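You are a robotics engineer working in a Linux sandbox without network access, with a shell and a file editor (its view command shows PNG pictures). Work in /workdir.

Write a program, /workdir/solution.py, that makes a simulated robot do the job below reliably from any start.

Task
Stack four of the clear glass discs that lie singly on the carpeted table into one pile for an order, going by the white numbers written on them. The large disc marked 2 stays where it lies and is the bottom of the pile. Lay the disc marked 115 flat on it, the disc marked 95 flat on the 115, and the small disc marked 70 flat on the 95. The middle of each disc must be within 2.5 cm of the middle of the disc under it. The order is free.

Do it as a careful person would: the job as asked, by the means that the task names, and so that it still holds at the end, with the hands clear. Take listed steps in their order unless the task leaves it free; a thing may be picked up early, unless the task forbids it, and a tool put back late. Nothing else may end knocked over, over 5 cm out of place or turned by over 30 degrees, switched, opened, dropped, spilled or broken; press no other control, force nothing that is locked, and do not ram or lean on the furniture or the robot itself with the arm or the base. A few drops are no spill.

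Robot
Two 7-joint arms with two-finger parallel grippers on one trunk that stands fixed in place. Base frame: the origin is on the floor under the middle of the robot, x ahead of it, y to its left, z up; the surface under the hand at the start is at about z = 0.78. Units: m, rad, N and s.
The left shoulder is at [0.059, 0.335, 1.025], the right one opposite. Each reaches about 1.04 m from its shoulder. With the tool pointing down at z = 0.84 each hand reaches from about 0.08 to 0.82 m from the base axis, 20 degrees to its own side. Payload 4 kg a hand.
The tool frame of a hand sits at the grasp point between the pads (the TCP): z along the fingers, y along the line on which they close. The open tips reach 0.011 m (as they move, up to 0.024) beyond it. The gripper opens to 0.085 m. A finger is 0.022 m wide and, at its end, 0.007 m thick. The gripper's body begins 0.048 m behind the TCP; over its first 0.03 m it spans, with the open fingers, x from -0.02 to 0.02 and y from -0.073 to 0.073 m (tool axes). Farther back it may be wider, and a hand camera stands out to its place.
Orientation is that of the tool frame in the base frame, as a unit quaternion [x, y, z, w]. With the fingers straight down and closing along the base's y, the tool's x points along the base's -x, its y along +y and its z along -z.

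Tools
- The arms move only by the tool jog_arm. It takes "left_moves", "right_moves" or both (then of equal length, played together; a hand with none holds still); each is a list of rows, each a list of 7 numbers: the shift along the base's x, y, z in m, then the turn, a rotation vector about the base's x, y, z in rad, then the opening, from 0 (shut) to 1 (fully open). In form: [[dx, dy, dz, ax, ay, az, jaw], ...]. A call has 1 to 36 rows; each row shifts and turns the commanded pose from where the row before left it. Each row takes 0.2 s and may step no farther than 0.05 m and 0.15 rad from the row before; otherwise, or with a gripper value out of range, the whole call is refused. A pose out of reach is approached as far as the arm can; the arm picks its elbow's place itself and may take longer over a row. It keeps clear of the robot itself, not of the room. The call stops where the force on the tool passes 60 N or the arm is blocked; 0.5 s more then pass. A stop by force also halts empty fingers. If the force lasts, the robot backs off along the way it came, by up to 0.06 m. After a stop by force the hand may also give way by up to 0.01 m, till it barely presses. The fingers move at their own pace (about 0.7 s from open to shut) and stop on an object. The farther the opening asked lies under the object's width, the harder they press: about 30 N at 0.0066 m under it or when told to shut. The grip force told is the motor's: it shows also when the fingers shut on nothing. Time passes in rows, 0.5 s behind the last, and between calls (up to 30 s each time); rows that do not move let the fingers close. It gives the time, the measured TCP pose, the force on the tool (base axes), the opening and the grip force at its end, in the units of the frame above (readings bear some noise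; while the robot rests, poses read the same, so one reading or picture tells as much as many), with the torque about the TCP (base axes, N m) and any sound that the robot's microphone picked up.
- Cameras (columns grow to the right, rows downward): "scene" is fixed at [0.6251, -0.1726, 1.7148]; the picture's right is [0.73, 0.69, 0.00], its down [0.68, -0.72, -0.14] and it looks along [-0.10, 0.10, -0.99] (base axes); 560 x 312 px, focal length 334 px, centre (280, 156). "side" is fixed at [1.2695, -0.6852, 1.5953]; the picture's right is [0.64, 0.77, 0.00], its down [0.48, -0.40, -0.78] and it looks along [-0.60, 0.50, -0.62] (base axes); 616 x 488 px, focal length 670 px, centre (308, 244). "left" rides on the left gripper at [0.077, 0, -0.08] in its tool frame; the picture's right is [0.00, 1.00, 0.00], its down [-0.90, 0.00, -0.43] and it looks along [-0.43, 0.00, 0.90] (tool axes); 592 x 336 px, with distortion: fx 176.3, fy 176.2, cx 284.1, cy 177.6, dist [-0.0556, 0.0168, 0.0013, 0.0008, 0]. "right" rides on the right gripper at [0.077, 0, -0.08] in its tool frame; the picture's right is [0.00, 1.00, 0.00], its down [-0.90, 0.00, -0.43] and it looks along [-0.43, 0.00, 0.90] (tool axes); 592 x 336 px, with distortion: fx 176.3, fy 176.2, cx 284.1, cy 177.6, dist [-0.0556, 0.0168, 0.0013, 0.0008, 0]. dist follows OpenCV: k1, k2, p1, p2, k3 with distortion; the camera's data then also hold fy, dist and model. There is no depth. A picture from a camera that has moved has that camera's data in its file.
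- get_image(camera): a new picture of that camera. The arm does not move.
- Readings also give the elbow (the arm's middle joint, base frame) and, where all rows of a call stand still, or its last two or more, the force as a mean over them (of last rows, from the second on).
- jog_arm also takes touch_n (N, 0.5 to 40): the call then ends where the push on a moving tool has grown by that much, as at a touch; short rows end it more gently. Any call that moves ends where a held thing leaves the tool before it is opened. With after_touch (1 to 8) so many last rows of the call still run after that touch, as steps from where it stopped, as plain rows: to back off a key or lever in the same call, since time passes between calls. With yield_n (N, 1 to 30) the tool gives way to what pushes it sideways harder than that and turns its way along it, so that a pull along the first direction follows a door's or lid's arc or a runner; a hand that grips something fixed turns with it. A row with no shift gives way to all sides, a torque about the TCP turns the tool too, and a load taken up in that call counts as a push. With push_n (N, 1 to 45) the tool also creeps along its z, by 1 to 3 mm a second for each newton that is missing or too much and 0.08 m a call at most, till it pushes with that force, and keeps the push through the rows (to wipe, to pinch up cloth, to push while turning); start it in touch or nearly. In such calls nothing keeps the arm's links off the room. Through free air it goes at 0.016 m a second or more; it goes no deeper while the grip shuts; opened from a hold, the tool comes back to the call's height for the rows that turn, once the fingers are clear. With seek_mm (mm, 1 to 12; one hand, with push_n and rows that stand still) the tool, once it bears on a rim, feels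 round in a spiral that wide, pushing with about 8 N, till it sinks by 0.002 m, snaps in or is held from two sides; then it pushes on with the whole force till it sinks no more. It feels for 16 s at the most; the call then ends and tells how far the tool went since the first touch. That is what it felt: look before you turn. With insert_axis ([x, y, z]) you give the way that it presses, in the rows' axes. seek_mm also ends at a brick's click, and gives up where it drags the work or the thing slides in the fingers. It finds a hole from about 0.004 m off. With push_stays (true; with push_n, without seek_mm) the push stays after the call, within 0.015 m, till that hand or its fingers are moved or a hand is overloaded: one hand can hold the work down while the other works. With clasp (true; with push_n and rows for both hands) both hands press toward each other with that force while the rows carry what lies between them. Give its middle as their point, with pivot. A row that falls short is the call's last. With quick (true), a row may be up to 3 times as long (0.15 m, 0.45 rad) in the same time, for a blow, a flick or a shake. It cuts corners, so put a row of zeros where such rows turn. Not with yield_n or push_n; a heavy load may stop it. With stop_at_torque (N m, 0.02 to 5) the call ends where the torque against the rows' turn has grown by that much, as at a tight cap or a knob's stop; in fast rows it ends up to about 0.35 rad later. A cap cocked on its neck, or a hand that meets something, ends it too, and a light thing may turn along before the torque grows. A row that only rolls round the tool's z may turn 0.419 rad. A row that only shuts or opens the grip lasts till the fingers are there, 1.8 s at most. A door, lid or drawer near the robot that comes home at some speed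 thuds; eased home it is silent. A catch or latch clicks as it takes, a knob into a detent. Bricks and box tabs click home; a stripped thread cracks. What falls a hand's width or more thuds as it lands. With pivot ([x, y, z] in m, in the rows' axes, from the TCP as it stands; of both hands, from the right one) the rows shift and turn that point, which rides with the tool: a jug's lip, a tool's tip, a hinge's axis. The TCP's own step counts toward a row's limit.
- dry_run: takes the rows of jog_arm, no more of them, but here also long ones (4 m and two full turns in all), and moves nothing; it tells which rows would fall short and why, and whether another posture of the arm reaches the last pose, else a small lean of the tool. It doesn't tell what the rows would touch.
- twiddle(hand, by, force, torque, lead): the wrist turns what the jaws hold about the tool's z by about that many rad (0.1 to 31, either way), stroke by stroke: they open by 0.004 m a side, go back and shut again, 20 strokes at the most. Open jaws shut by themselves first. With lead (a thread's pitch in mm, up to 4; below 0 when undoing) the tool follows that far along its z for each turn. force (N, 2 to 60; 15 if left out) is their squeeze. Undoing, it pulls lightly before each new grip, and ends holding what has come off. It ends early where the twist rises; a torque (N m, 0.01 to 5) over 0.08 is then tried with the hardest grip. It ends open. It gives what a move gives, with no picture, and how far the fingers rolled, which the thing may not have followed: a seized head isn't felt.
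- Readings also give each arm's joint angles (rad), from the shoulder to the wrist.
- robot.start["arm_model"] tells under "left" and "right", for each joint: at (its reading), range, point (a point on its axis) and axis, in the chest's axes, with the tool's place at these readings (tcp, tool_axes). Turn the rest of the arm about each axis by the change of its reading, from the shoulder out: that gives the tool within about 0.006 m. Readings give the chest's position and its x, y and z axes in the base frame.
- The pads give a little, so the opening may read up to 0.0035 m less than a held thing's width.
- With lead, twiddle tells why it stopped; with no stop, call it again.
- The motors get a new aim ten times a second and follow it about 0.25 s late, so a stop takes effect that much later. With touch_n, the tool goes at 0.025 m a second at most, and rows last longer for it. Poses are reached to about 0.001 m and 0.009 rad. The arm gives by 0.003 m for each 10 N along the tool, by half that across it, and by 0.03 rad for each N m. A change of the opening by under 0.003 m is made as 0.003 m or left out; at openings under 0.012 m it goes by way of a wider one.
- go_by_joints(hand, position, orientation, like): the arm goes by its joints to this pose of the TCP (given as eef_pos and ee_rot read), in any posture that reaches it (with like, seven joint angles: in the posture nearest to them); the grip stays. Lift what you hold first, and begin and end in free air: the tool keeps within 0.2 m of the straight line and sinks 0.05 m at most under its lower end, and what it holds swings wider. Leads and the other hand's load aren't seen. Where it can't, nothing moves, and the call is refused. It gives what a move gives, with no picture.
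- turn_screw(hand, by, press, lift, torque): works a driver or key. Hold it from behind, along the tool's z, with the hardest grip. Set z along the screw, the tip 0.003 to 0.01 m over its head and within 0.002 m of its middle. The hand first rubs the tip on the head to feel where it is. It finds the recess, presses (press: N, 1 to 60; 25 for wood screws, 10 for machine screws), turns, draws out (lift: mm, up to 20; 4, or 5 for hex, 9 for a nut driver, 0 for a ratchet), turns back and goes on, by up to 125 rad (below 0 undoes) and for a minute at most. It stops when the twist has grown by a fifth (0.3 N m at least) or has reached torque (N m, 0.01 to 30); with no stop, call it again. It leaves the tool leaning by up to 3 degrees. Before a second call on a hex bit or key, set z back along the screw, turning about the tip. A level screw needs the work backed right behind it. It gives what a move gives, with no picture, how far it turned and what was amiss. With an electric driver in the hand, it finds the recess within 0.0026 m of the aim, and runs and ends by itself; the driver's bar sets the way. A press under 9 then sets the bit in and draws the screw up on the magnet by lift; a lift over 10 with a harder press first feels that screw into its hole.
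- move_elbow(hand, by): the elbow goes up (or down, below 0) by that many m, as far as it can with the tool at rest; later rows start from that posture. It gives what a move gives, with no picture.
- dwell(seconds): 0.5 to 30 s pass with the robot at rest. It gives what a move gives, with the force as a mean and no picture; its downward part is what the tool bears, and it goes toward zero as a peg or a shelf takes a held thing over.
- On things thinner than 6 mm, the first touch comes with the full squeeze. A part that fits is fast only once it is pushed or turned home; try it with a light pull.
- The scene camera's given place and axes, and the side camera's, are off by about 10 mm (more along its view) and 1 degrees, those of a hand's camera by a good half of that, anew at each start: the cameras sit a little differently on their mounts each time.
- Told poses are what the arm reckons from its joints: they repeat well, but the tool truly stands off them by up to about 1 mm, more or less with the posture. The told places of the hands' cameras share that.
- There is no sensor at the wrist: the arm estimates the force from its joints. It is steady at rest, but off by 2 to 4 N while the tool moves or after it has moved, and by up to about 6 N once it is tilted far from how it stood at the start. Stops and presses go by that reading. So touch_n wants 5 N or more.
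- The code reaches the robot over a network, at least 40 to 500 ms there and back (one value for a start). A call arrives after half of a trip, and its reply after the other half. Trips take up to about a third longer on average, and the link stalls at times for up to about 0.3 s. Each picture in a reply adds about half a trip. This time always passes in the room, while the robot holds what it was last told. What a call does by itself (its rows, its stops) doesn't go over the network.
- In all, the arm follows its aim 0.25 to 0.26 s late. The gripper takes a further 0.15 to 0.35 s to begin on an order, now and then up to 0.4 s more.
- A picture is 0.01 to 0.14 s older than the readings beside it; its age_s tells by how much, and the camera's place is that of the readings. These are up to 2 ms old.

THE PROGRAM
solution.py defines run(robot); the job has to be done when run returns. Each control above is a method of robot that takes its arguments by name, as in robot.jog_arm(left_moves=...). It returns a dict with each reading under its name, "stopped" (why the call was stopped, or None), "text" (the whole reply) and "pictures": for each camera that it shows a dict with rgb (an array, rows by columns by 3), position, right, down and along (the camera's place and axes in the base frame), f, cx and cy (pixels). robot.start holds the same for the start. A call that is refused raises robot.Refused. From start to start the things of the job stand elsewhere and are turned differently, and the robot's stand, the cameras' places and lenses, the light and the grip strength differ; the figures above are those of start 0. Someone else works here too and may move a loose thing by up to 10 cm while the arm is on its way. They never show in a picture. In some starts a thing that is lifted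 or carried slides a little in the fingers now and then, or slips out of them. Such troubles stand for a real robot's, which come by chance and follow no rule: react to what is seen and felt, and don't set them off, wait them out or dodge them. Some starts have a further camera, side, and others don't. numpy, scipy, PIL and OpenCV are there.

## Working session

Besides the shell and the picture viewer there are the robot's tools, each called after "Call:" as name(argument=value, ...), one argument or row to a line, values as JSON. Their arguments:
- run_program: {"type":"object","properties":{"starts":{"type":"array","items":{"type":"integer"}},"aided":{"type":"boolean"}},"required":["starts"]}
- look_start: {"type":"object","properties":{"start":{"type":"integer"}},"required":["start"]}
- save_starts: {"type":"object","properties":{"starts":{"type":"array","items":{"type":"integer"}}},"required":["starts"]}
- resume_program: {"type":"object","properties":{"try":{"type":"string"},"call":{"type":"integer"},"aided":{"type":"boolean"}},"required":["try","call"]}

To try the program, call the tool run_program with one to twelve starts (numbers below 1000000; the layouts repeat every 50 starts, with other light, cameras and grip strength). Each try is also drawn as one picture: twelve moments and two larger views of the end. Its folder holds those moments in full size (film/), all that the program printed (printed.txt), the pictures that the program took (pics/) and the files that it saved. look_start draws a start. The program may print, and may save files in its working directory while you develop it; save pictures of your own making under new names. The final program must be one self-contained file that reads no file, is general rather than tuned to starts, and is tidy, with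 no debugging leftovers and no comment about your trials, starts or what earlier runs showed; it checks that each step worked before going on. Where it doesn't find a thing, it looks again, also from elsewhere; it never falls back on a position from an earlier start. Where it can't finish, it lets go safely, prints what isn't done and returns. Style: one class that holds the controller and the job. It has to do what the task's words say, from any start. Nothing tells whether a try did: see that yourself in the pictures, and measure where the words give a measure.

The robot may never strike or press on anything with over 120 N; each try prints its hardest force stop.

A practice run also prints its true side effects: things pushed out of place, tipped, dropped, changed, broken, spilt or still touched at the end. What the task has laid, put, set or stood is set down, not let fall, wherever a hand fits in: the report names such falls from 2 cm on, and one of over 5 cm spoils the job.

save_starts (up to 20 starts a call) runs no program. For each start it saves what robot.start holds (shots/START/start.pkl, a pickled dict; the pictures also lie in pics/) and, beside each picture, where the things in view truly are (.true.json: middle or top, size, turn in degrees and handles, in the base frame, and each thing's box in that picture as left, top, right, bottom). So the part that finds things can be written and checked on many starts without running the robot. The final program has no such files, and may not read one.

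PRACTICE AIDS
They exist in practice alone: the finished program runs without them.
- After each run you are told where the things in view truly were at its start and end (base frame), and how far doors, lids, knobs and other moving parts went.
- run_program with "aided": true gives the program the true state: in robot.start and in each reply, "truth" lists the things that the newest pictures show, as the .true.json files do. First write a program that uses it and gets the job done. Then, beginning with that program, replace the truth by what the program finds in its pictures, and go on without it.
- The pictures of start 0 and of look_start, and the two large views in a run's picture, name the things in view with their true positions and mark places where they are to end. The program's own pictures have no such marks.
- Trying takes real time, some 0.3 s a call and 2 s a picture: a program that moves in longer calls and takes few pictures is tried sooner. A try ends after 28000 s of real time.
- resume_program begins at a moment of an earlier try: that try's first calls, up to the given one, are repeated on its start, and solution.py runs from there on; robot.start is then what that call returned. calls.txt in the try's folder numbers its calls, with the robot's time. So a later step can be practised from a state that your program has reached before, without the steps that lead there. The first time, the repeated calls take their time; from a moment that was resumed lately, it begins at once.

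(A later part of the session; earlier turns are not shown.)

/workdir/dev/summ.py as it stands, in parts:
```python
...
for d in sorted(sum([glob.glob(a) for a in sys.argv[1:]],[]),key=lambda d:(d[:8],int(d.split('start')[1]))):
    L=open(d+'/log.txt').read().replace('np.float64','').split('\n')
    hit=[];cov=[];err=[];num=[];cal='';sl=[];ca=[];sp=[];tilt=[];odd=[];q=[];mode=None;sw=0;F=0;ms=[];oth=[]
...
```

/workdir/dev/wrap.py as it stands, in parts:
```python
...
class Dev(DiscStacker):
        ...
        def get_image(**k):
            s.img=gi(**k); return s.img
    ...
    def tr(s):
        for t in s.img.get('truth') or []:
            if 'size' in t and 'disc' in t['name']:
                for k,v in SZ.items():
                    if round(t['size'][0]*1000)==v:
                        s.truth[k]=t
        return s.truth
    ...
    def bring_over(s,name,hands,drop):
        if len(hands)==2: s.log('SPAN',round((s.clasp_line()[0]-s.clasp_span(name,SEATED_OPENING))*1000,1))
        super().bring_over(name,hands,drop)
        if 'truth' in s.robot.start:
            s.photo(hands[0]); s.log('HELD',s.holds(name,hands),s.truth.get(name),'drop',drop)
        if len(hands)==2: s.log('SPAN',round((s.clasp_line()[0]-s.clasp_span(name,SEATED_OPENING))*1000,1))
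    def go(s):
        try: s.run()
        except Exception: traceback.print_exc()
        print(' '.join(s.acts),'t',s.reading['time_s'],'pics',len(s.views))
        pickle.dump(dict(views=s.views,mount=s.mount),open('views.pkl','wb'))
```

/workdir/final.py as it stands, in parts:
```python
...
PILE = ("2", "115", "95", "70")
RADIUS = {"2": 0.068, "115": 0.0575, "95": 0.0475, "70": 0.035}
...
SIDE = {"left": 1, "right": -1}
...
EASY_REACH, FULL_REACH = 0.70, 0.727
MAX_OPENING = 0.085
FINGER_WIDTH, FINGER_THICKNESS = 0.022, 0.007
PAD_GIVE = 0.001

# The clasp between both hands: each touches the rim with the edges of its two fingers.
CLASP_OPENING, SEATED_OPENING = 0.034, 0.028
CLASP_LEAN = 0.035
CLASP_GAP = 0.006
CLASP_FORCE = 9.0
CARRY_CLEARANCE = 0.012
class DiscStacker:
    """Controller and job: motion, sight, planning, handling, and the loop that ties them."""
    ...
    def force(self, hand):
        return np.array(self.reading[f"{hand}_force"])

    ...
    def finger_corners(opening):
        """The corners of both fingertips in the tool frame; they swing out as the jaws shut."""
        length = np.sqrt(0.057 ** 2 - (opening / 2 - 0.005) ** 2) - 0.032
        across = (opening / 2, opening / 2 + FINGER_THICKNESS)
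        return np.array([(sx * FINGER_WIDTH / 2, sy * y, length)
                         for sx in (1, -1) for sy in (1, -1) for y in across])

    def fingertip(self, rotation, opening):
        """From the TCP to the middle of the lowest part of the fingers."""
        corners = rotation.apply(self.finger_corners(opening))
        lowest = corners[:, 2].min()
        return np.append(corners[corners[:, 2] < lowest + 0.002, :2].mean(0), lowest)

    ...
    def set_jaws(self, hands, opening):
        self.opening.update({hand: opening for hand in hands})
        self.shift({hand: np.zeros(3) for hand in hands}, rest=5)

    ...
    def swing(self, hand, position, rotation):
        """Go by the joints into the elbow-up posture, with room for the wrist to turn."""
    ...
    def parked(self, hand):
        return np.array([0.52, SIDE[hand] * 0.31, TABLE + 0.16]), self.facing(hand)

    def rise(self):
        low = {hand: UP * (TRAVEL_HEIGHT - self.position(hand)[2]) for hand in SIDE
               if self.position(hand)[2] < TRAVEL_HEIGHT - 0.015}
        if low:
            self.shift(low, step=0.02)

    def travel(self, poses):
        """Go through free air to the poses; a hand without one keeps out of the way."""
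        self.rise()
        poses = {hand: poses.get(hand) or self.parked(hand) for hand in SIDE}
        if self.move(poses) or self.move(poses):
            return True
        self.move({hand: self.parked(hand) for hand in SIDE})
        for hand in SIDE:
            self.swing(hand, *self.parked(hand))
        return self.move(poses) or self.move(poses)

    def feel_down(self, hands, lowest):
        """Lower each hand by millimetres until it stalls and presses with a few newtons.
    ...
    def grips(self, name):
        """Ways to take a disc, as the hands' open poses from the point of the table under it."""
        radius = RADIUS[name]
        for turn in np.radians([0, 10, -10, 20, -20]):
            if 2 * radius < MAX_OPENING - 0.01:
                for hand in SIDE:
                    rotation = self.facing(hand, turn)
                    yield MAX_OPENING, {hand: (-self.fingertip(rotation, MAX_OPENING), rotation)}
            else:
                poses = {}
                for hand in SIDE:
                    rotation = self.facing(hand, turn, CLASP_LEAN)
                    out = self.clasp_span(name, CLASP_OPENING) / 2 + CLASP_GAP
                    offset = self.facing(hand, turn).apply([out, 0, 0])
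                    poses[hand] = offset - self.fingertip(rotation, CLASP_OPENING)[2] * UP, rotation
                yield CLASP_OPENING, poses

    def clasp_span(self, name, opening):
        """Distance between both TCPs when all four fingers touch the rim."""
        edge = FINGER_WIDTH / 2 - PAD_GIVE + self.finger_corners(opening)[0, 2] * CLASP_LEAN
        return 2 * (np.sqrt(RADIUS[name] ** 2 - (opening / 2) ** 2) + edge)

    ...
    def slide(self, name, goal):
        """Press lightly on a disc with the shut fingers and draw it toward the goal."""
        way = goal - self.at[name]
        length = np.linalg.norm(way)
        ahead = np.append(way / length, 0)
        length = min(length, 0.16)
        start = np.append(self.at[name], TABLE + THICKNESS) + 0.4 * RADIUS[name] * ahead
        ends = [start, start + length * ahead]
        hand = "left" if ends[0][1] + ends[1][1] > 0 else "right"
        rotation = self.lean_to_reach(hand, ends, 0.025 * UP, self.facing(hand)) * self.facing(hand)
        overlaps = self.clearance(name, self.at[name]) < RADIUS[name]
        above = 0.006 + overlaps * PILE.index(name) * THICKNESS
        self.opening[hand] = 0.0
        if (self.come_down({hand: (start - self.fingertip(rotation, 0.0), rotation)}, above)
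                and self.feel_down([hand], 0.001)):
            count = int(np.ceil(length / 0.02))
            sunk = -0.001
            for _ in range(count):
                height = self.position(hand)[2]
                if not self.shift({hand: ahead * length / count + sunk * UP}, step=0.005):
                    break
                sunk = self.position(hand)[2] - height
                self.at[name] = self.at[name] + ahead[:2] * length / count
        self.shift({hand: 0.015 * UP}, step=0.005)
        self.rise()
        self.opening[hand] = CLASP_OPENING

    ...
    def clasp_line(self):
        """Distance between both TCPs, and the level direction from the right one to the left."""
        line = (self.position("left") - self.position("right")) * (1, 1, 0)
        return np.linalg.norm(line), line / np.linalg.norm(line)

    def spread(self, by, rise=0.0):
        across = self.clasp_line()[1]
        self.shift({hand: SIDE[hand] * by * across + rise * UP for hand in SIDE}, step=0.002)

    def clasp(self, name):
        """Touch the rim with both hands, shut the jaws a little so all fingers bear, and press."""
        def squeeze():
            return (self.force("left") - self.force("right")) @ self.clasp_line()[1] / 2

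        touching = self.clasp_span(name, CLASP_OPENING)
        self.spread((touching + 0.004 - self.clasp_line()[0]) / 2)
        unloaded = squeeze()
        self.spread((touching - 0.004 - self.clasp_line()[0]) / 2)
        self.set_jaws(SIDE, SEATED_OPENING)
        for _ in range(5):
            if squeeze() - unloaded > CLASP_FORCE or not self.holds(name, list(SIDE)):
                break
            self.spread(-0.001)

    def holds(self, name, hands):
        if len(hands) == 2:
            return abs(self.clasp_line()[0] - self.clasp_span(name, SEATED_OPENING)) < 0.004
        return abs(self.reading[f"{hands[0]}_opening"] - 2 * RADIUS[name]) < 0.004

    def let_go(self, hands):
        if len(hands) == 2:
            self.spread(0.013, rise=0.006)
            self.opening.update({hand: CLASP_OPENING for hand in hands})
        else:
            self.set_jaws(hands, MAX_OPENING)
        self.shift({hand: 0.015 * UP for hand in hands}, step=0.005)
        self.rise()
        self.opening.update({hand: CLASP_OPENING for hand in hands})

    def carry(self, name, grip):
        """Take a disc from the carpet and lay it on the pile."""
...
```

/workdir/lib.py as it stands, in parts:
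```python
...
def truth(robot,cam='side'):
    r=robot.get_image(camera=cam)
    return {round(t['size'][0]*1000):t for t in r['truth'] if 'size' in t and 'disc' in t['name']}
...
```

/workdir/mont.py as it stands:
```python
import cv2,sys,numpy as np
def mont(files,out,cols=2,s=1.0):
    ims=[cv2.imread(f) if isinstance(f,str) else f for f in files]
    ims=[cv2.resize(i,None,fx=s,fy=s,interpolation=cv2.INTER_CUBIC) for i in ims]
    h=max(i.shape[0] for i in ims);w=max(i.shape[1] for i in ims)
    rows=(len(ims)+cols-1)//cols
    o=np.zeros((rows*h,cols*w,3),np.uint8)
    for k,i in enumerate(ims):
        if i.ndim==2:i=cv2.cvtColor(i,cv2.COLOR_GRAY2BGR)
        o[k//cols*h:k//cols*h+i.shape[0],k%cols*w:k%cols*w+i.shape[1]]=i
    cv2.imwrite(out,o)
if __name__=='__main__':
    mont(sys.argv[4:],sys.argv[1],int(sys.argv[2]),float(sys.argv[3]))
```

```bash
cd /workdir && for s in 1 4 25; do grep -B2 -A3 'held thing' runs/012_start$s/log.txt | cut -c1-200; echo; done
```

```text
[250.5]   mv l d[-0. -4.  0.] p[0.5745 0.2164 0.803 ] F[0.7 2.4 3.3] o0.0346 r d[0. 4. 0.] p[0.5739 0.0974 0.8035] F[-1.2 -2.1  5.4] o0.0338  
[252.1]   mv l d[-0.  -6.3  0. ] p[0.5742 0.2128 0.8028] F[0.7 6.7 3.8] o0.0346 r d[0.  6.3 0. ] p[0.5749 0.1007 0.8035] F[ 0.7 -8.4  5.4] o0.0346  
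[254.4]   mv l d[0. 0. 0.] p[0.5749 0.2148 0.8034] F[0.7 0.4 2.5] o0.0284 r d[0. 0. 0.] p[0.5737 0.0998 0.8042] F[-0.1  0.5  2. ] o0.0281 stopped in row 5 (right hand): the held thing left the tool; t
[255.5]   mv l d[-0. -1.  0.] p[0.5756 0.2146 0.8035] F[0.7 1.9 2. ] o0.0284 r d[0. 1. 0.] p[0.5753 0.0998 0.8041] F[ 0.7 -1.7  0.2] o0.0281  
[256.5]   mv l d[-0. -1.  0.] p[0.5756 0.2149 0.8035] F[0.9 2.5 1.8] o0.0284 r d[0. 1. 0.] p[0.5756 0.1003 0.8041] F[ 1. -4.  0.] o0.0281  
[257.5]   mv l d[ 0. -1.  0.] p[0.5756 0.2148 0.8035] F[0.8 4.6 1.9] o0.0284 r d[0. 1. 0.] p[0.5752 0.1003 0.8042] F[ 1.4 -4.9  0. ] o0.0281  

[277.0]   mv l d[-1.4 -3.7  0. ] p[0.6155 0.2771 0.8038] F[ 0.6  0.1 -0.2] o0.0349 r d[1.4 3.7 0. ] p[0.5755 0.1693 0.8035] F[-1.2 -2.8  4.1] o0.0344  
[278.6]   mv l d[-1.5 -4.   0. ] p[0.6148 0.2758 0.8036] F[2.  3.  1.1] o0.0349 r d[1.5 4.  0. ] p[0.5765 0.171  0.8036] F[-4.  -6.9  4.7] o0.0344  
[280.6]   mv l d[0. 0. 0.] p[0.6157 0.2774 0.8042] F[-0.7 -0.5 -1. ] o0.0279 r d[0. 0. 0.] p[0.5764 0.1691 0.804 ] F[ 0.  -0.7  1.5] o0.0248 stopped in row 1 (left hand): the held thing left the tool;
[281.7]   mv l d[-0.3 -0.9  0. ] p[0.6162 0.2773 0.8044] F[-0.2  0.6 -1.1] o0.0279 r d[0.3 0.9 0. ] p[0.577  0.1698 0.8039] F[-0.6 -2.1  0.7] o0.0283  
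[282.8]   mv l d[-0.3 -0.9  0. ] p[0.6163 0.2774 0.8046] F[ 0.2  1.7 -0.7] o0.0279 r d[0.3 0.9 0. ] p[0.5769 0.1701 0.8039] F[-1.  -3.3  0.7] o0.0283  
[283.9]   mv l d[-0.3 -0.9  0. ] p[0.6163 0.2778 0.8046] F[ 1.5  3.3 -0.9] o0.0283 r d[0.3 0.9 0. ] p[0.5773 0.1707 0.804 ] F[-2.4 -4.9  1.4] o0.0283  

[162.6]   mv l d[ 0.7 -3.8  0. ] p[ 0.5483 -0.1672  0.8031] F[1.2 1.1 4.1] o0.0348 r d[-0.7  3.8  0. ] p[ 0.572  -0.3031  0.8036] F[-1.3 -3.5  4.9] o0.0341  
[163.8]   mv l d[ 0.9 -5.1  0. ] p[ 0.549  -0.1694  0.8031] F[-1.9  6.7  5.6] o0.0348 r d[-0.9  5.1  0. ] p[ 0.5714 -0.3012  0.8035] F[-0.3 -7.7  4.4] o0.0341  
[165.4]   mv l d[0. 0. 0.] p[ 0.5496 -0.169   0.8037] F[ 1.4 -0.1  1.7] o0.0279 r d[0. 0. 0.] p[ 0.5727 -0.3025  0.8041] F[-2.3 -1.9  2.4] o0.026 stopped in row 1 (left hand): the held thing left the 
[166.7]   mv l d[ 0.2 -1.   0. ] p[ 0.5503 -0.1694  0.8038] F[0.5 1.4 1. ] o0.0279 r d[-0.2  1.   0. ] p[ 0.5732 -0.3023  0.8043] F[-1.9 -3.9  2.5] o0.0288  
[167.5]   mv l d[ 0.2 -1.   0. ] p[ 0.5504 -0.1694  0.8038] F[-0.3  2.1  1.3] o0.0284 r d[-0.2  1.   0. ] p[ 0.5731 -0.3023  0.8043] F[-1.1 -4.8  2.1] o0.0288  
[168.2]   mv l d[ 0.2 -1.   0. ] p[ 0.5504 -0.1694  0.8038] F[-0.1  3.1  1.6] o0.0284 r d[-0.2  1.   0. ] p[ 0.573  -0.3022  0.8043] F[-0.6 -6.4  1.9] o0.0288  
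```

```bash
cd /workdir && grep -c 'held thing' runs/010_start19/log.txt runs/011_start69/log.txt; cp final.py dev/final_seat.py; python3 - <<'E'
s=open('final.py').read()
a=s.index('    def clasp(self');b=s.index('    def holds(')
s=s[:a]+'''    def clasp(self, name):
        """Bring both hands to the rim and press them on it."""
        def squeeze():
            return (self.force("left") - self.force("right")) @ self.clasp_line()[1] / 2

        unloaded = squeeze()
        self.spread((self.clasp_span(name) - 0.006 - self.clasp_line()[0]) / 2)
        for _ in range(5):
            if squeeze() - unloaded > CLASP_FORCE or not self.holds(name, list(SIDE)):
                break
            self.spread(-0.001)

'''+s[b:]
s=s.replace("CLASP_OPENING, SEATED_OPENING = 0.034, 0.028","CLASP_OPENING = 0.02")
s=s.replace("self.clasp_span(name, CLASP_OPENING)","self.clasp_span(name)").replace("self.clasp_span(name, SEATED_OPENING)","self.clasp_span(name)")
s=s.replace('''    def clasp_span(self, name, opening):''','''    def clasp_span(self, name):''').replace('''self.finger_corners(opening)[0, 2] * CLASP_LEAN
        return 2 * (np.sqrt(RADIUS[name] ** 2 - (opening / 2) ** 2) + edge)''','''self.finger_corners(CLASP_OPENING)[0, 2] * CLASP_LEAN
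        return 2 * (np.sqrt(RADIUS[name] ** 2 - (CLASP_OPENING / 2) ** 2) + edge)''')
s=s.replace('''            self.spread(0.013, rise=0.006)
            self.opening.update({hand: CLASP_OPENING for hand in hands})
''','''            self.spread(0.013, rise=0.006)
''').replace("CLASP_FORCE = 9.0","CLASP_FORCE = 11.0")
open('final.py','w').write(s)
s=open('dev/wrap.py').read()
s=s.replace(",SEATED_OPENING)",")")
open('dev/wrap.py','w').write(s)
E
cat > solution.py <<'E'
import sys; sys.path.insert(0,'/workdir/dev')
from wrap import *
import final
class T(Dev):
    def see(s):
        s.robot.get_image(camera='scene'); s.tr()
        s.at={k:np.array(s.truth[k]['centre'][:2]) for k in PILE}
    def bring_over(s,name,hands,drop):
        sp=lambda:round((s.clasp_line()[0]-s.clasp_span(name))*1000,1)
        a=sp()
        s.dir=-s.dir
        DiscStacker.bring_over(s,name,hands,s.at[name]+(0.02*s.dir,0))
        s.robot.dwell(seconds=10)
        s.robot.get_image(camera='scene'); t=s.tr()[name]
        print(s.tag,'span',a,sp(),'tilt',t['tilt'],t['foot_top_z'],'F',round(float((s.force('left')-s.force('right'))[1]/2),1))
def run(robot):
    s=T(robot); s.set_jaws(SIDE,0.034); s.dir=-1
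    for h in SIDE: s.swing(h,*s.parked(h))
    for w in (0.02,0.013):
      final.CLASP_OPENING=w
      for name in('95','115'):
        for off in((0,0),(0.002,0),(-0.004,0.002),(0.007,-0.003)):
            s.see(); s.at[name]=s.at[name]+off; s.tag=f'{w} {name} {off}'
            s.carry(name,next(s.grips(name)))
E
```

```text
runs/010_start19/log.txt:4
runs/011_start69/log.txt:3
```

Call:
run_program(
  starts=[119],
  aided=true,
)

```text
start 119: the program ran to its end; ended at 1095 s after 733 calls; force stops 0; side effects: none; picture: runs/013_start119/film.png
truly, at the start (base frame, m): raw glass disc middle [0.41, -0.2, 0.782], turned -90.0 degrees; raw glass disc middle [0.38, 0.0, 0.782], turned -90.0 degrees; seamed glass disc middle [0.503, 0.174, 0.782], turned 73.0 degrees; seamed glass disc middle [0.67, -0.035, 0.782], turned -167.0 degrees; curled sandpaper middle [0.671, -0.432, 0.801], its own corners [[0.708, -0.457, 0.83], [0.633, -0.41, 0.83], [0.642, -0.394, 0.81], [0.718, -0.44, 0.809]], 36% lying open; crumpled tissue middle [0.584, -0.6, 0.796], its own corners [[0.555, -0.575, 0.78], [0.561, -0.629, 0.792], [0.606, -0.62, 0.78], [0.61, -0.59, 0.79]], 26% lying open; paint marker middle [0.81, 0.31, 0.789], turned -15.0 degrees; raw glass disc middle [0.72, 0.464, 0.792], turned -10.0 degrees; raw glass disc middle [0.72, 0.467, 0.787], turned -50.0 degrees; raw glass disc middle [0.72, 0.47, 0.782], turned -90.0 degrees
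truly, at the end (base frame, m): raw glass disc middle [0.406, -0.211, 0.782], turned -87.0 degrees; raw glass disc middle [0.38, 0.0, 0.782], turned -90.0 degrees; seamed glass disc middle [0.494, 0.176, 0.782], turned 71.0 degrees; seamed glass disc middle [0.67, -0.035, 0.782], turned -167.0 degrees; curled sandpaper middle [0.671, -0.432, 0.801], its own corners [[0.708, -0.457, 0.83], [0.633, -0.41, 0.83], [0.642, -0.394, 0.81], [0.718, -0.44, 0.809]], 36% lying open
truly, parts that move: grinder switch turns from -7 (shut) to 7 (open) degrees: -7 at the start, -7 to -7 on the way, -7 at the end
0.02 95 (0, 0) span 1.5 1.5 tilt 0 [0.795, 0.8] F 11.8
0.02 95 (0.002, 0) span 2.1 2.1 tilt 1 [0.794, 0.802] F 11.7
0.02 95 (-0.004, 0.002) span 3.2 2.5 tilt 2 [0.792, 0.802] F 11.5
0.02 95 (0.007, -0.003) span 3.7 3.6 tilt 0 [0.795, 0.801] F 11.4
0.02 115 (0, 0) span 1.1 1.4 tilt 0 [0.789, 0.795] F 10.1
0.02 115 (0.002, 0) span 1.4 1.8 tilt 1 [0.79, 0.796] F 11.7
0.02 115 (-0.004, 0.002) span 1.7 1.9 tilt 1 [0.789, 0.796] F 10.8
0.02 115 (0.007, -0.003) span 2.7 2.3 tilt 0 [0.788, 0.795] F 10.1
0.013 95 (0, 0) span 2.4 2.3 tilt 0 [0.795, 0.8] F 10.4
0.013 95 (0.002, 0) span 2.6 2.5 tilt 1 [0.793, 0.801] F 10.9
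0.013 95 (-0.004, 0.002) span 2.4 2.3 tilt 0 [0.795, 0.801] F 9.6
0.013 95 (0.007, -0.003) span 3.0 3.0 tilt 0 [0.795, 0.8] F 10.9
0.013 115 (0, 0) span 1.2 1.0 tilt 0 [0.79, 0.795] F 8.9
0.013 115 (0.002, 0) span 1.4 1.2 tilt 1 [0.789, 0.795] F 13.0
0.013 115 (-0.004, 0.002) span 1.5 1.4 tilt 1 [0.789, 0.797] F 9.3
0.013 115 (0.007, -0.003) span 2.5 2.5 tilt 0 [0.79, 0.795] F 8.7
```

```bash
cd /workdir && python3 - <<'E'
s=open('final.py').read()
s=s.replace("CLASP_OPENING = 0.02\n","")
s=s.replace("MAX_OPENING = 0.085","NARROW, WIDE = 0.014, 0.085").replace("MAX_OPENING","WIDE").replace("CLASP_OPENING","NARROW")
s=s.replace("\nPAD_GIVE = 0.001","").replace(" - PAD_GIVE","")
s=s.replace('''        self.opening[hand] = 0.0
''','').replace("self.fingertip(rotation, 0.0)","self.fingertip(rotation, NARROW)").replace("self.feel_down([hand], 0.001)","self.feel_down([hand], 0.0005)")
s=s.replace('''        self.rise()
        self.opening[hand] = NARROW
''','''        self.rise()
''').replace("with the shut fingers","with the fingertips")
s=s.replace("CLASP_FORCE = 11.0","CLASP_FORCE = 12.0").replace("self.clasp_span(name) - 0.006 - self","self.clasp_span(name) - 0.008 - self")
open('final.py','w').write(s)
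E
cat > solution.py <<'E'
import sys; sys.path.insert(0,'/workdir/dev')
from wrap import *
def run(robot): Dev(robot).go()
E
grep -n "NARROW\|WIDE" final.py
```

```text
50:NARROW, WIDE = 0.014, 0.085
68:        self.opening = {hand: NARROW for hand in SIDE}
136:            rows = {f"{hand}_moves": [[*(m * share).tolist(), self.opening[hand] / WIDE]
441:        self.set_jaws(SIDE, NARROW)
517:            if 2 * radius < WIDE - 0.01:
520:                    yield WIDE, {hand: (-self.fingertip(rotation, WIDE), rotation)}
527:                    poses[hand] = offset - self.fingertip(rotation, NARROW)[2] * UP, rotation
528:                yield NARROW, poses
532:        edge = FINGER_WIDTH / 2 + self.finger_corners(NARROW)[0, 2] * CLASP_LEAN
533:        return 2 * (np.sqrt(RADIUS[name] ** 2 - (NARROW / 2) ** 2) + edge)
610:        if (self.come_down({hand: (start - self.fingertip(rotation, NARROW), rotation)}, above)
656:            self.set_jaws(hands, WIDE)
659:        self.opening.update({hand: NARROW for hand in hands})
673:            self.opening.update({hand: NARROW for hand in hands})
```

Call:
run_program(
  starts=[2,3,5,6,7,8,9,10],
  aided=true,
)

```text
start 2: the program ran to its end; ended at 325 s after 248 calls; force stops 0; side effects: none; picture: runs/014_start2/film.png
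truly, at the start (base frame, m): raw glass disc middle [0.593, -0.2, 0.782], turned -65.0 degrees; raw glass disc middle [0.532, 0.04, 0.782], turned -80.0 degrees; seamed glass disc middle [0.671, 0.203, 0.782], turned 28.0 degrees; seamed glass disc middle [0.767, 0.009, 0.782], turned 136.0 degrees; curled sandpaper middle [0.821, -0.382, 0.801], its own corners [[0.858, -0.407, 0.83], [0.783, -0.36, 0.83], [0.792, -0.344, 0.81], [0.867, -0.39, 0.809]], 36% lying open
truly, at the end (base frame, m): raw glass disc middle [0.531, 0.04, 0.787], turned -65.0 degrees; raw glass disc middle [0.532, 0.04, 0.782], turned -80.0 degrees; seamed glass disc middle [0.53, 0.039, 0.792], turned 26.0 degrees; seamed glass disc middle [0.53, 0.039, 0.797], turned 138.0 degrees; curled sandpaper middle [0.821, -0.382, 0.801], its own corners [[0.858, -0.407, 0.83], [0.783, -0.36, 0.83], [0.792, -0.344, 0.81], [0.867, -0.39, 0.809]], 36% lying open; crumpled tissue middle [0.734, -0.55, 0.796], its own corners [[0.705, -0.525, 0.78], [0.711, -0.579, 0.792], [0.756, -0.57, 0.78], [0.76, -0.54, 0.79]], 26% lying open; raw glass disc middle [0.87, 0.514, 0.792], turned -10.0 degrees; raw glass disc middle [0.87, 0.517, 0.787], turned -50.0 degrees; raw glass disc middle [0.87, 0.52, 0.782], turned -90.0 degrees
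Stacked; mm off the disc below: 115: 1, 95: 2, 70: 0
c115 s95 c95 s70 c70 t 325.1 pics 32

start 3: the program ran to its end; ended at 353 s after 282 calls; force stops 0; side effects: none; picture: runs/014_start3/film.png
truly, at the start (base frame, m): raw glass disc middle [0.672, -0.275, 0.782], turned -101.0 degrees; raw glass disc middle [0.606, -0.006, 0.782], turned -84.0 degrees; seamed glass disc middle [0.608, 0.136, 0.782], turned -173.0 degrees; seamed glass disc middle [0.864, -0.023, 0.782], turned 117.0 degrees
truly, at the end (base frame, m): raw glass disc middle [0.605, -0.006, 0.787], turned -99.0 degrees; raw glass disc middle [0.606, -0.006, 0.782], turned -84.0 degrees; seamed glass disc middle [0.604, -0.007, 0.792], turned -172.0 degrees; seamed glass disc middle [0.604, -0.005, 0.797], turned 110.0 degrees; curled sandpaper middle [0.871, -0.432, 0.801], its own corners [[0.908, -0.457, 0.83], [0.833, -0.41, 0.83], [0.842, -0.394, 0.81], [0.917, -0.44, 0.809]], 36% lying open; crumpled tissue middle [0.784, -0.6, 0.796], its own corners [[0.755, -0.575, 0.78], [0.761, -0.629, 0.792], [0.806, -0.62, 0.78], [0.81, -0.59, 0.79]], 26% lying open
Stacked; mm off the disc below: 115: 1, 95: 2, 70: 2
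s115 c115 s95 c95 s70 c70 t 353.4 pics 36

start 5: the program ran to its end; ended at 366 s after 284 calls; force stops 0; side effects: none; picture: runs/014_start5/film.png
truly, at the start (base frame, m): raw glass disc middle [0.635, -0.294, 0.782], turned -71.0 degrees; raw glass disc middle [0.531, -0.022, 0.782], turned -88.0 degrees; seamed glass disc middle [0.708, 0.079, 0.782], turned 100.0 degrees; seamed glass disc middle [0.83, -0.039, 0.782], turned -74.0 degrees
truly, at the end (base frame, m): raw glass disc middle [0.531, -0.022, 0.787], turned -69.0 degrees; raw glass disc middle [0.531, -0.022, 0.782], turned -88.0 degrees; seamed glass disc middle [0.529, -0.023, 0.792], turned 99.0 degrees; seamed glass disc middle [0.53, -0.023, 0.797], turned -75.0 degrees; curled sandpaper middle [0.871, -0.432, 0.801], its own corners [[0.908, -0.457, 0.83], [0.833, -0.41, 0.83], [0.842, -0.394, 0.81], [0.917, -0.44, 0.809]], 36% lying open
Stacked; mm off the disc below: 115: 0, 95: 1, 70: 0
s115 c115 s95 c95 s70 c70 t 366.2 pics 36

start 6: the program ran to its end; ended at 332 s after 254 calls; force stops 0; side effects: none; picture: runs/014_start6/film.png
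truly, at the start (base frame, m): raw glass disc middle [0.609, -0.336, 0.782], turned 69.0 degrees; raw glass disc middle [0.567, -0.033, 0.782], turned -157.0 degrees; seamed glass disc middle [0.591, 0.147, 0.782], turned -66.0 degrees; seamed glass disc middle [0.777, -0.134, 0.782], turned 137.0 degrees
truly, at the end (base frame, m): raw glass disc middle [0.566, -0.033, 0.787], turned 71.0 degrees; raw glass disc middle [0.567, -0.033, 0.782], turned -157.0 degrees; seamed glass disc middle [0.565, -0.032, 0.792], turned -66.0 degrees; seamed glass disc middle [0.564, -0.032, 0.797], turned 136.0 degrees; curled sandpaper middle [0.871, -0.482, 0.801], its own corners [[0.908, -0.507, 0.83], [0.833, -0.46, 0.83], [0.842, -0.444, 0.81], [0.917, -0.49, 0.809]], 36% lying open; raw glass disc middle [0.92, 0.414, 0.792], turned -10.0 degrees; raw glass disc middle [0.92, 0.417, 0.787], turned -50.0 degrees; raw glass disc middle [0.92, 0.42, 0.782], turned -90.0 degrees
Stacked; mm off the disc below: 115: 1, 95: 2, 70: 0
s115 c115 c95 s70 c70 t 332.4 pics 33

start 7: the program ran to its end; ended at 372 s after 257 calls; force stops 0; side effects: none; picture: runs/014_start7/film.png
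truly, at the start (base frame, m): raw glass disc middle [0.707, -0.326, 0.782], turned -92.0 degrees; raw glass disc middle [0.592, -0.036, 0.782], turned 36.0 degrees; seamed glass disc middle [0.576, 0.122, 0.782], turned -4.0 degrees; seamed glass disc middle [0.825, -0.089, 0.782], turned 117.0 degrees
truly, at the end (base frame, m): raw glass disc middle [0.591, -0.035, 0.787], turned -90.0 degrees; raw glass disc middle [0.592, -0.036, 0.782], turned 36.0 degrees; seamed glass disc middle [0.591, -0.036, 0.792], turned -4.0 degrees; seamed glass disc middle [0.591, -0.035, 0.797], turned 116.0 degrees; curled sandpaper middle [0.871, -0.482, 0.801], its own corners [[0.908, -0.507, 0.83], [0.833, -0.46, 0.83], [0.842, -0.444, 0.81], [0.918, -0.49, 0.809]], 36% lying open; raw glass disc middle [0.92, 0.414, 0.792], turned -10.0 degrees; raw glass disc middle [0.92, 0.417, 0.787], turned -50.0 degrees; raw glass disc middle [0.92, 0.42, 0.782], turned -90.0 degrees
Stacked; mm off the disc below: 115: 2, 95: 1, 70: 0
s115 c115 c95 s70 c70 t 371.4 pics 33

start 8: the program ran to its end; ended at 309 s after 252 calls; force stops 0; side effects: none; picture: runs/014_start8/film.png
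truly, at the start (base frame, m): raw glass disc middle [0.657, -0.359, 0.782], turned -179.0 degrees; raw glass disc middle [0.58, -0.05, 0.782], turned -90.0 degrees; seamed glass disc middle [0.563, 0.121, 0.782], turned -139.0 degrees; seamed glass disc middle [0.773, -0.073, 0.782], turned -20.0 degrees
truly, at the end (base frame, m): raw glass disc middle [0.579, -0.05, 0.787], turned -176.0 degrees; raw glass disc middle [0.58, -0.05, 0.782], turned -90.0 degrees; seamed glass disc middle [0.577, -0.049, 0.792], turned -138.0 degrees; seamed glass disc middle [0.577, -0.05, 0.797], turned -21.0 degrees; curled sandpaper middle [0.871, -0.482, 0.801], its own corners [[0.908, -0.507, 0.83], [0.833, -0.46, 0.83], [0.842, -0.444, 0.81], [0.917, -0.49, 0.809]], 36% lying open
Stacked; mm off the disc below: 115: 1, 95: 2, 70: 0
s115 c115 c95 s70 c70 t 308.7 pics 33

start 9: the program ran to its end; ended at 434 s after 253 calls; force stops 0; side effects: none; picture: runs/014_start9/film.png
truly, at the start (base frame, m): raw glass disc middle [0.564, -0.274, 0.782], turned 112.0 degrees; raw glass disc middle [0.53, 0.0, 0.782], turned -90.0 degrees; seamed glass disc middle [0.523, 0.146, 0.782], turned 70.0 degrees; seamed glass disc middle [0.792, -0.032, 0.782], turned 116.0 degrees
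truly, at the end (base frame, m): raw glass disc middle [0.53, 0.0, 0.787], turned 114.0 degrees; raw glass disc middle [0.53, 0.0, 0.782], turned -90.0 degrees; seamed glass disc middle [0.53, 0.0, 0.792], turned 69.0 degrees; seamed glass disc middle [0.531, 0.001, 0.797], turned 115.0 degrees; curled sandpaper middle [0.821, -0.432, 0.801], its own corners [[0.858, -0.457, 0.83], [0.783, -0.41, 0.83], [0.792, -0.394, 0.81], [0.867, -0.44, 0.809]], 36% lying open; crumpled tissue middle [0.734, -0.6, 0.796], its own corners [[0.705, -0.575, 0.78], [0.711, -0.629, 0.792], [0.756, -0.62, 0.78], [0.76, -0.59, 0.79]], 26% lying open; raw glass disc middle [0.87, 0.464, 0.792], turned -10.0 degrees; raw glass disc middle [0.87, 0.467, 0.787], turned -50.0 degrees; raw glass disc middle [0.87, 0.47, 0.782], turned -90.0 degrees
Stacked; mm off the disc below: 115: 1, 95: 1, 70: 2
s115 c115 c95 s70 c70 t 433.8 pics 33

start 10: the program ran to its end; ended at 575 s after 470 calls; force stops 0; side effects: none; picture: runs/014_start10/film.png
truly, at the start (base frame, m): raw glass disc middle [0.659, -0.281, 0.782], turned 104.0 degrees; raw glass disc middle [0.58, 0.0, 0.782], turned -90.0 degrees; seamed glass disc middle [0.606, 0.197, 0.782], turned 151.0 degrees; seamed glass disc middle [0.828, -0.033, 0.782], turned 51.0 degrees; curled sandpaper middle [0.871, -0.432, 0.801], its own corners [[0.908, -0.457, 0.83], [0.833, -0.41, 0.83], [0.842, -0.394, 0.81], [0.918, -0.44, 0.809]], 36% lying open
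truly, at the end (base frame, m): raw glass disc middle [0.579, 0.002, 0.787], turned 106.0 degrees; raw glass disc middle [0.58, 0.0, 0.782], turned -90.0 degrees; seamed glass disc middle [0.577, 0.003, 0.792], turned 152.0 degrees; seamed glass disc middle [0.577, 0.003, 0.797], turned 42.0 degrees; curled sandpaper middle [0.871, -0.432, 0.801], its own corners [[0.908, -0.457, 0.83], [0.833, -0.41, 0.83], [0.842, -0.394, 0.81], [0.918, -0.44, 0.809]], 36% lying open; crumpled tissue middle [0.784, -0.6, 0.796], its own corners [[0.755, -0.575, 0.78], [0.761, -0.629, 0.792], [0.806, -0.62, 0.78], [0.81, -0.59, 0.79]], 26% lying open
Stacked; mm off the disc below: 115: 2, 95: 2, 70: 1
s115 c115 c95 s70 c70 s70 s70 s70 s70 c70 s70 c70 t 575.1 pics 52
```

```bash
cd /workdir && python3 dev/summ.py 'runs/014_*' | cut -c1-260; awk '/CARRY 70/{f=1} f' runs/014_start10/log.txt | grep -E 'CARRY|SLIDE|RIM 70|RIM 95|FELT|HELD|held|o0.0[67]' | grep -v 'd\[-0. -0. -1.\]' | sed 's/others.*//; s/np.float64//g' | cut -c1-190
```

```text
014_start2 cal  True 1327 0.38 0.88 | multi 0.68 hit 0.99 cov 1.00 err 0.7 num 0.81/0.49 | sw 6 q3 0.10 q7 -2.42 F 15
     slide 4.0 3.4 | carry -1.0/-0.7 4.1/4.6 -0.8/-0.9 9.2/9.1 -0.1 14.8 | span -1.4 -1.5 -1.4 -1.6 | tilt 0 0 0
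014_start3 cal  True 1308 0.40 0.82 | multi 0.76 hit 0.99 cov 1.00 err 1.0 num 0.74/0.45 | sw 6 q3 0.09 q7 -2.40 F 17
     slide 3.9 4.2 3.2 | carry -0.8/-0.8 4.3/4.2 -0.7/-0.8 9.6/9.1 -0.1 14.8 | span -1.5 -1.4 -1.3 -1.8 | tilt 1 0 0
014_start5 cal  True 1393 0.36 0.84 | multi 0.67 hit 0.96 cov 1.00 err 1.3 num 0.79/0.50 | sw 6 q3 0.14 q7 -2.36 F 14
     slide 3.9 4.1 2.7 | carry -0.9/-1.1 4.4/4.2 -1.0/-1.2 9.2/9.1 -0.6 14.4 | span -2.1 -1.9 -1.4 -1.8 | tilt 1 0 0
014_start6 cal  True 1636 0.31 0.86 | multi 0.65 hit 0.93 cov 1.00 err 0.9 num 0.81/0.52 | sw 6 q3 0.09 q7 -2.29 F 14
     slide 4.0 3.7 | carry -0.7/-1.0 4.4/4.5 -1.1/-0.9 9.4/9.0 -0.3 14.7 | span -1.0 -1.3 -1.0 -1.4 | tilt 1 0 0
014_start7 cal  True 1464 0.41 0.80 | multi 0.64 hit 0.97 cov 1.00 err 1.2 num 0.81/0.51 | sw 6 q3 0.10 q7 -2.52 F 16
     slide 4.5 4.0 | carry -0.6/-0.5 4.5/4.8 -0.7/-0.5 9.4/9.6 0.5 15.2 | span -1.1 -0.9 -1.2 -1.4 | tilt 1 0 0
014_start8 cal  True 1713 0.50 0.83 | multi 0.82 hit 0.96 cov 1.00 err 1.4 num 0.85/0.48 | sw 6 q3 0.11 q7 -2.47 F 16
     slide 4.0 3.9 | carry -0.9/-0.9 4.3/4.3 -1.2/-0.9 9.0/9.1 -0.1 15.1 | span -0.8 -0.8 -0.6 -0.6 | tilt 1 1 0
014_start9 cal  True 1425 0.35 0.85 | multi 0.69 hit 1.00 cov 1.00 err 2.1 num 0.84/0.48 | sw 6 q3 0.09 q7 -2.62 F 16
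     slide 3.7 2.7 | carry -0.8/-1.3 4.2/3.9 -0.7/-1.4 9.5/8.7 -1.1 14.4 | span -2.5 -2.2 -1.5 -1.9 | tilt 0 1 0
014_start10 cal  True 1590 0.35 0.84 | multi 0.75 hit 0.90 cov 1.00 err 2.1 num 0.78/0.46 | sw 6 q3 0.14 q7 -2.44 F 15
     slide 4.1 3.5 18.8 16.3 13.0 9.3 10.7 | carry -0.8/-0.8 4.4/4.4 -0.5/-0.9 9.4/9.1 -0.2 -0.2 -0.1 14.6 | span -1.0 -1.7 -1.3 -1.5 | tilt 1 1 !0 !12 0 [274.1]stopped in row 1 (right hand): the held thing left the tool; the commanded pose is now the measured
[285.3] CARRY 70 [ 0.6965 -0.0663] {'right': array([-0.    , -0.    ,  0.0109])}
[297.9] FELT True [(-0.2)]
[300.8]   mv r d[0. 0. 0.] p[ 0.6968 -0.0658  0.7965] F[-3.4 -0.1  2.7] o0.0696  
[302.4]   mv r d[ 0.  0. 27.] p[ 0.6965 -0.0657  0.8214] F[-1.  -0.4 -1.2] o0.0696  
[303.1]   mv r d[ 0.3 -0.1  2.1] p[ 0.6968 -0.0658  0.8232] F[-0.5  0.7 -1. ] o0.0696  
[305.3]   mv r d[-39.6  23.1   0.3] p[ 0.6563 -0.0427  0.8239] F[-0.7  0.5 -1.1] o0.0696  
[307.4]   mv r d[-38.8  23.2  -0.4] p[ 0.6182 -0.019   0.8238] F[-0.2  1.3  1. ] o0.062  
[308.5] HELD False {'name': 'seamed glass disc', 'centre': [0.616, -0.021, 0.797], 'size': [0.07, 0.07, 0.005], 'yaw': 49.0, 'tilt': 0, 'foot_top_z': [0.795, 0.8]} drop [0.5779 0.0036]
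[317.3] RIM 95 view 32 n 1 [0.5779 0.0035 0.7946] hit 0.97 cov 1.00 err [-0.1  0.5  2.6] 
[322.1] RIM 70 view 33 n 1 [ 0.6163 -0.0206  0.7994] hit 0.90 cov 1.00 err [0.3 0.4 2.4] 
[322.1] SLIDE 70 [ 0.6163 -0.0206] [ 0.677  -0.0843]
[335.4] FELT True [(18.8)]
[348.5] RIM 95 view 34 n 1 [0.5781 0.0036 0.7948] hit 1.00 cov 1.00 err [0.1 0.6 2.8] 
[352.6] RIM 70 view 35 n 1 [ 0.6264 -0.0335  0.8017] hit 0.99 cov 1.00 err [ 0.4 -1.5  8.7] 
[355.0] RIM 70 view 36 n 1 [ 0.6247 -0.0307  0.7908] hit 0.97 cov 1.00 err [-1.3  1.3 -2.2] 
[355.0] SLIDE 70 [ 0.6247 -0.0307] [ 0.677  -0.0843]
[368.0] FELT True [(16.3)]
[380.3] RIM 95 view 37 n 1 [0.5778 0.004  0.7944] hit 0.96 cov 1.00 err [-0.2  1.   2.4] 
[385.1] RIM 70 view 38 n 1 [ 0.6392 -0.0455  0.796 ] hit 1.00 cov 1.00 err [-0.8 -0.5  6. ] 
[388.4] RIM 70 view 39 n 1 [ 0.6386 -0.044   0.7903] hit 1.00 cov 1.00 err [-1.4  1.   0.3] 
[388.4] SLIDE 70 [ 0.6386 -0.044 ] [ 0.677  -0.0841]
[404.6] FELT True [(13.0)]
[417.2] RIM 95 view 40 n 1 [0.5778 0.0038 0.7941] hit 1.00 cov 1.00 err [-0.2  0.8  2.1] 
[422.1] RIM 70 view 41 n 1 [ 0.6498 -0.0542  0.7908] hit 1.00 cov 1.00 err [-0.2  0.8  3.8] 
[425.0] RIM 70 view 42 n 1 [ 0.6496 -0.0538  0.7882] hit 1.00 cov 1.00 err [-0.4  1.2  1.2] 
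[425.0] SLIDE 70 [ 0.6496 -0.0538] [ 0.677  -0.0844]
[443.3] FELT True [(9.3)]
[453.5] RIM 95 view 43 n 1 [0.5779 0.0038 0.794 ] hit 1.00 cov 1.00 err [-0.1  0.8  2. ] 
[458.3] RIM 70 view 44 n 1 [ 0.6695 -0.0756  0.7844] hit 1.00 cov 1.00 err [-0.5  0.4  2.4] 
[458.3] CARRY 70 [ 0.6695 -0.0756] {'right': array([-0.    , -0.    ,  0.0109])}
[471.6] FELT True [(-0.2)]
[474.6]   mv r d[0. 0. 0.] p[ 0.6702 -0.076   0.7967] F[-1.3 -0.9  1.5] o0.0696  
[476.1]   mv r d[ 0.  0. 27.] p[ 0.6698 -0.076   0.8225] F[-1.1  0.8 -1.1] o0.0696  
[476.9]   mv r d[0.4 0.  1.2] p[ 0.6707 -0.0756  0.8234] F[-1.6  0.6 -0.7] o0.0696  
[479.0]   mv r d[-31.3  26.2   0.3] p[ 0.6393 -0.0495  0.8236] F[-0.7  0.1 -0.1] o0.0612 stopped in row 7 (right hand): the held thing left the tool; the commanded pose is now the measured o
[480.1] HELD False {'name': 'seamed glass disc', 'centre': [0.64, -0.051, 0.79], 'size': [0.07, 0.07, 0.005], 'yaw': 42.0, 'tilt': 12, 'foot_top_z': [0.779, 0.801]} drop [0.5779 0.0038]
[489.1] RIM 95 view 46 n 1 [0.5778 0.0038 0.7941] hit 0.99 cov 1.00 err [-0.2  0.8  2.1] 
[493.9] RIM 70 view 47 n 1 [ 0.6387 -0.0493  0.7901] hit 1.00 cov 1.00 err [-1.3  1.7  0.1] 
[493.9] SLIDE 70 [ 0.6387 -0.0493] [ 0.677  -0.0843]
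[512.3] FELT True [(10.7)]
[523.1] RIM 95 view 48 n 1 [0.5778 0.0039 0.7941] hit 1.00 cov 1.00 err [-0.2  0.9  2.1] 
[527.4] RIM 70 view 49 n 1 [ 0.66   -0.0678  0.7846] hit 0.99 cov 1.00 err [0.  0.2 2.6] 
[527.4] CARRY 70 [ 0.66   -0.0678] {'right': array([-0.    , -0.    ,  0.0109])}
[541.0] FELT True [(-0.1)]
[544.1]   mv r d[0. 0. 0.] p[ 0.6604 -0.0676  0.7966] F[-1.7  2.6  2.4] o0.07  
[545.7]   mv r d[ 0.  0. 27.] p[ 0.6603 -0.0679  0.8219] F[-0.5 -1.  -0.5] o0.07  
[546.5]   mv r d[0.1 0.3 1.7] p[ 0.66   -0.0666  0.8236] F[-1.1 -0.7 -0.8] o0.07  
[548.2]   mv r d[-27.1  22.8   0. ] p[ 0.6333 -0.0442  0.8243] F[-1.8  0.  -0.6] o0.07  
[550.2]   mv r d[-27.9  24.2  -0.7] p[ 0.6053 -0.0193  0.8234] F[-1.9 -0.3 -0.1] o0.07  
[552.1]   mv r d[-27.5  23.2   0.2] p[0.5778 0.0038 0.8229] F[-0.6 -0.1 -1. ] o0.07  
[553.1]   mv r d[ 0.   0.1 -6.3] p[0.5775 0.0037 0.8167] F[ 0.1 -0.3  0.4] o0.07  
[554.1] HELD True {'name': 'seamed glass disc', 'centre': [0.578, 0.004, 0.803], 'size': [0.07, 0.07, 0.005], 'yaw': 42.0, 'tilt': 0, 'foot_top_z': [0.801, 0.806]} drop [0.5778 0.0039]
[561.1] FELT True [(14.6)]
[561.9]   mv r d[0. 0. 1.] p[0.5774 0.0034 0.8111] F[-0.8  0.2  4.9] o0.07  
[571.2] RIM 95 view 51 n 1 [0.577  0.0038 0.7938] hit 1.00 cov 1.00 err [0.  0.8 1.8] 
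[571.2] RIM 70 view 51 n 1 [0.5773 0.0043 0.799 ] hit 1.00 cov 1.00 err [0.3 1.3 2. ] 
```

```bash
cd /workdir && grep -B4 -A3 '^\[274.1\]' runs/014_start10/log.txt | cut -c1-220; ls runs/014_start10/pics | tail -5; python3 - <<'E'
import pickle,numpy as np
from mont import mont
d=pickle.load(open('runs/014_start10/views.pkl','rb'))
mont([d['views'][i]['rgb'][...,::-1] for i in(31,33,36,45,47,51)],'v/a.png',2,1)
E
```

```text
[267.0]   mv r d[-17.   -4.6  -1.8] p[ 0.7503 -0.048   0.8061] F[-0.9  2.1  5. ] o0.0155  
[269.1]   mv r d[-17.   -4.6  -0.3] p[ 0.7344 -0.0522  0.8065] F[0.3 1.8 3.3] o0.012  
[270.9]   mv r d[-17.   -4.6   0.4] p[ 0.7155 -0.0562  0.806 ] F[-1.7  1.8  5.5] o0.016  
[273.1]   mv r d[-17.   -4.6  -0.5] p[ 0.6994 -0.06    0.806 ] F[0.  0.1 4.2] o0.0164  
[274.1]   mv r d[-17.   -4.6   0. ] p[ 0.6976 -0.0611  0.8065] F[0.  0.7 2.6] o0.0155 stopped in row 1 (right hand): the held thing left the tool; the commanded pose is now the measured one ['stopped in row 1 (right hand
[275.3]   mv r d[ 0.  0. 15.] p[ 0.6978 -0.0608  0.8216] F[-0.1  1.4 -1.7] o0.014  
[276.4]   mv r d[ 0.   0.  48.4] p[ 0.698  -0.0607  0.8699] F[-0.3  2.8 -1.6] o0.014  
[279.1]   mv l d[  60.7 -371.1  -34.8] p[ 0.5806 -0.0619  0.9037] F[-0.4  0.9  0.1] o0.0144 r d[-178.  -249.3   70.1] p[ 0.5199 -0.3099  0.9401] F[-1.4  0.8  0.9] o0.014  
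476_right.png
501_right.json
501_right.png
516_left.json
516_left.png
```

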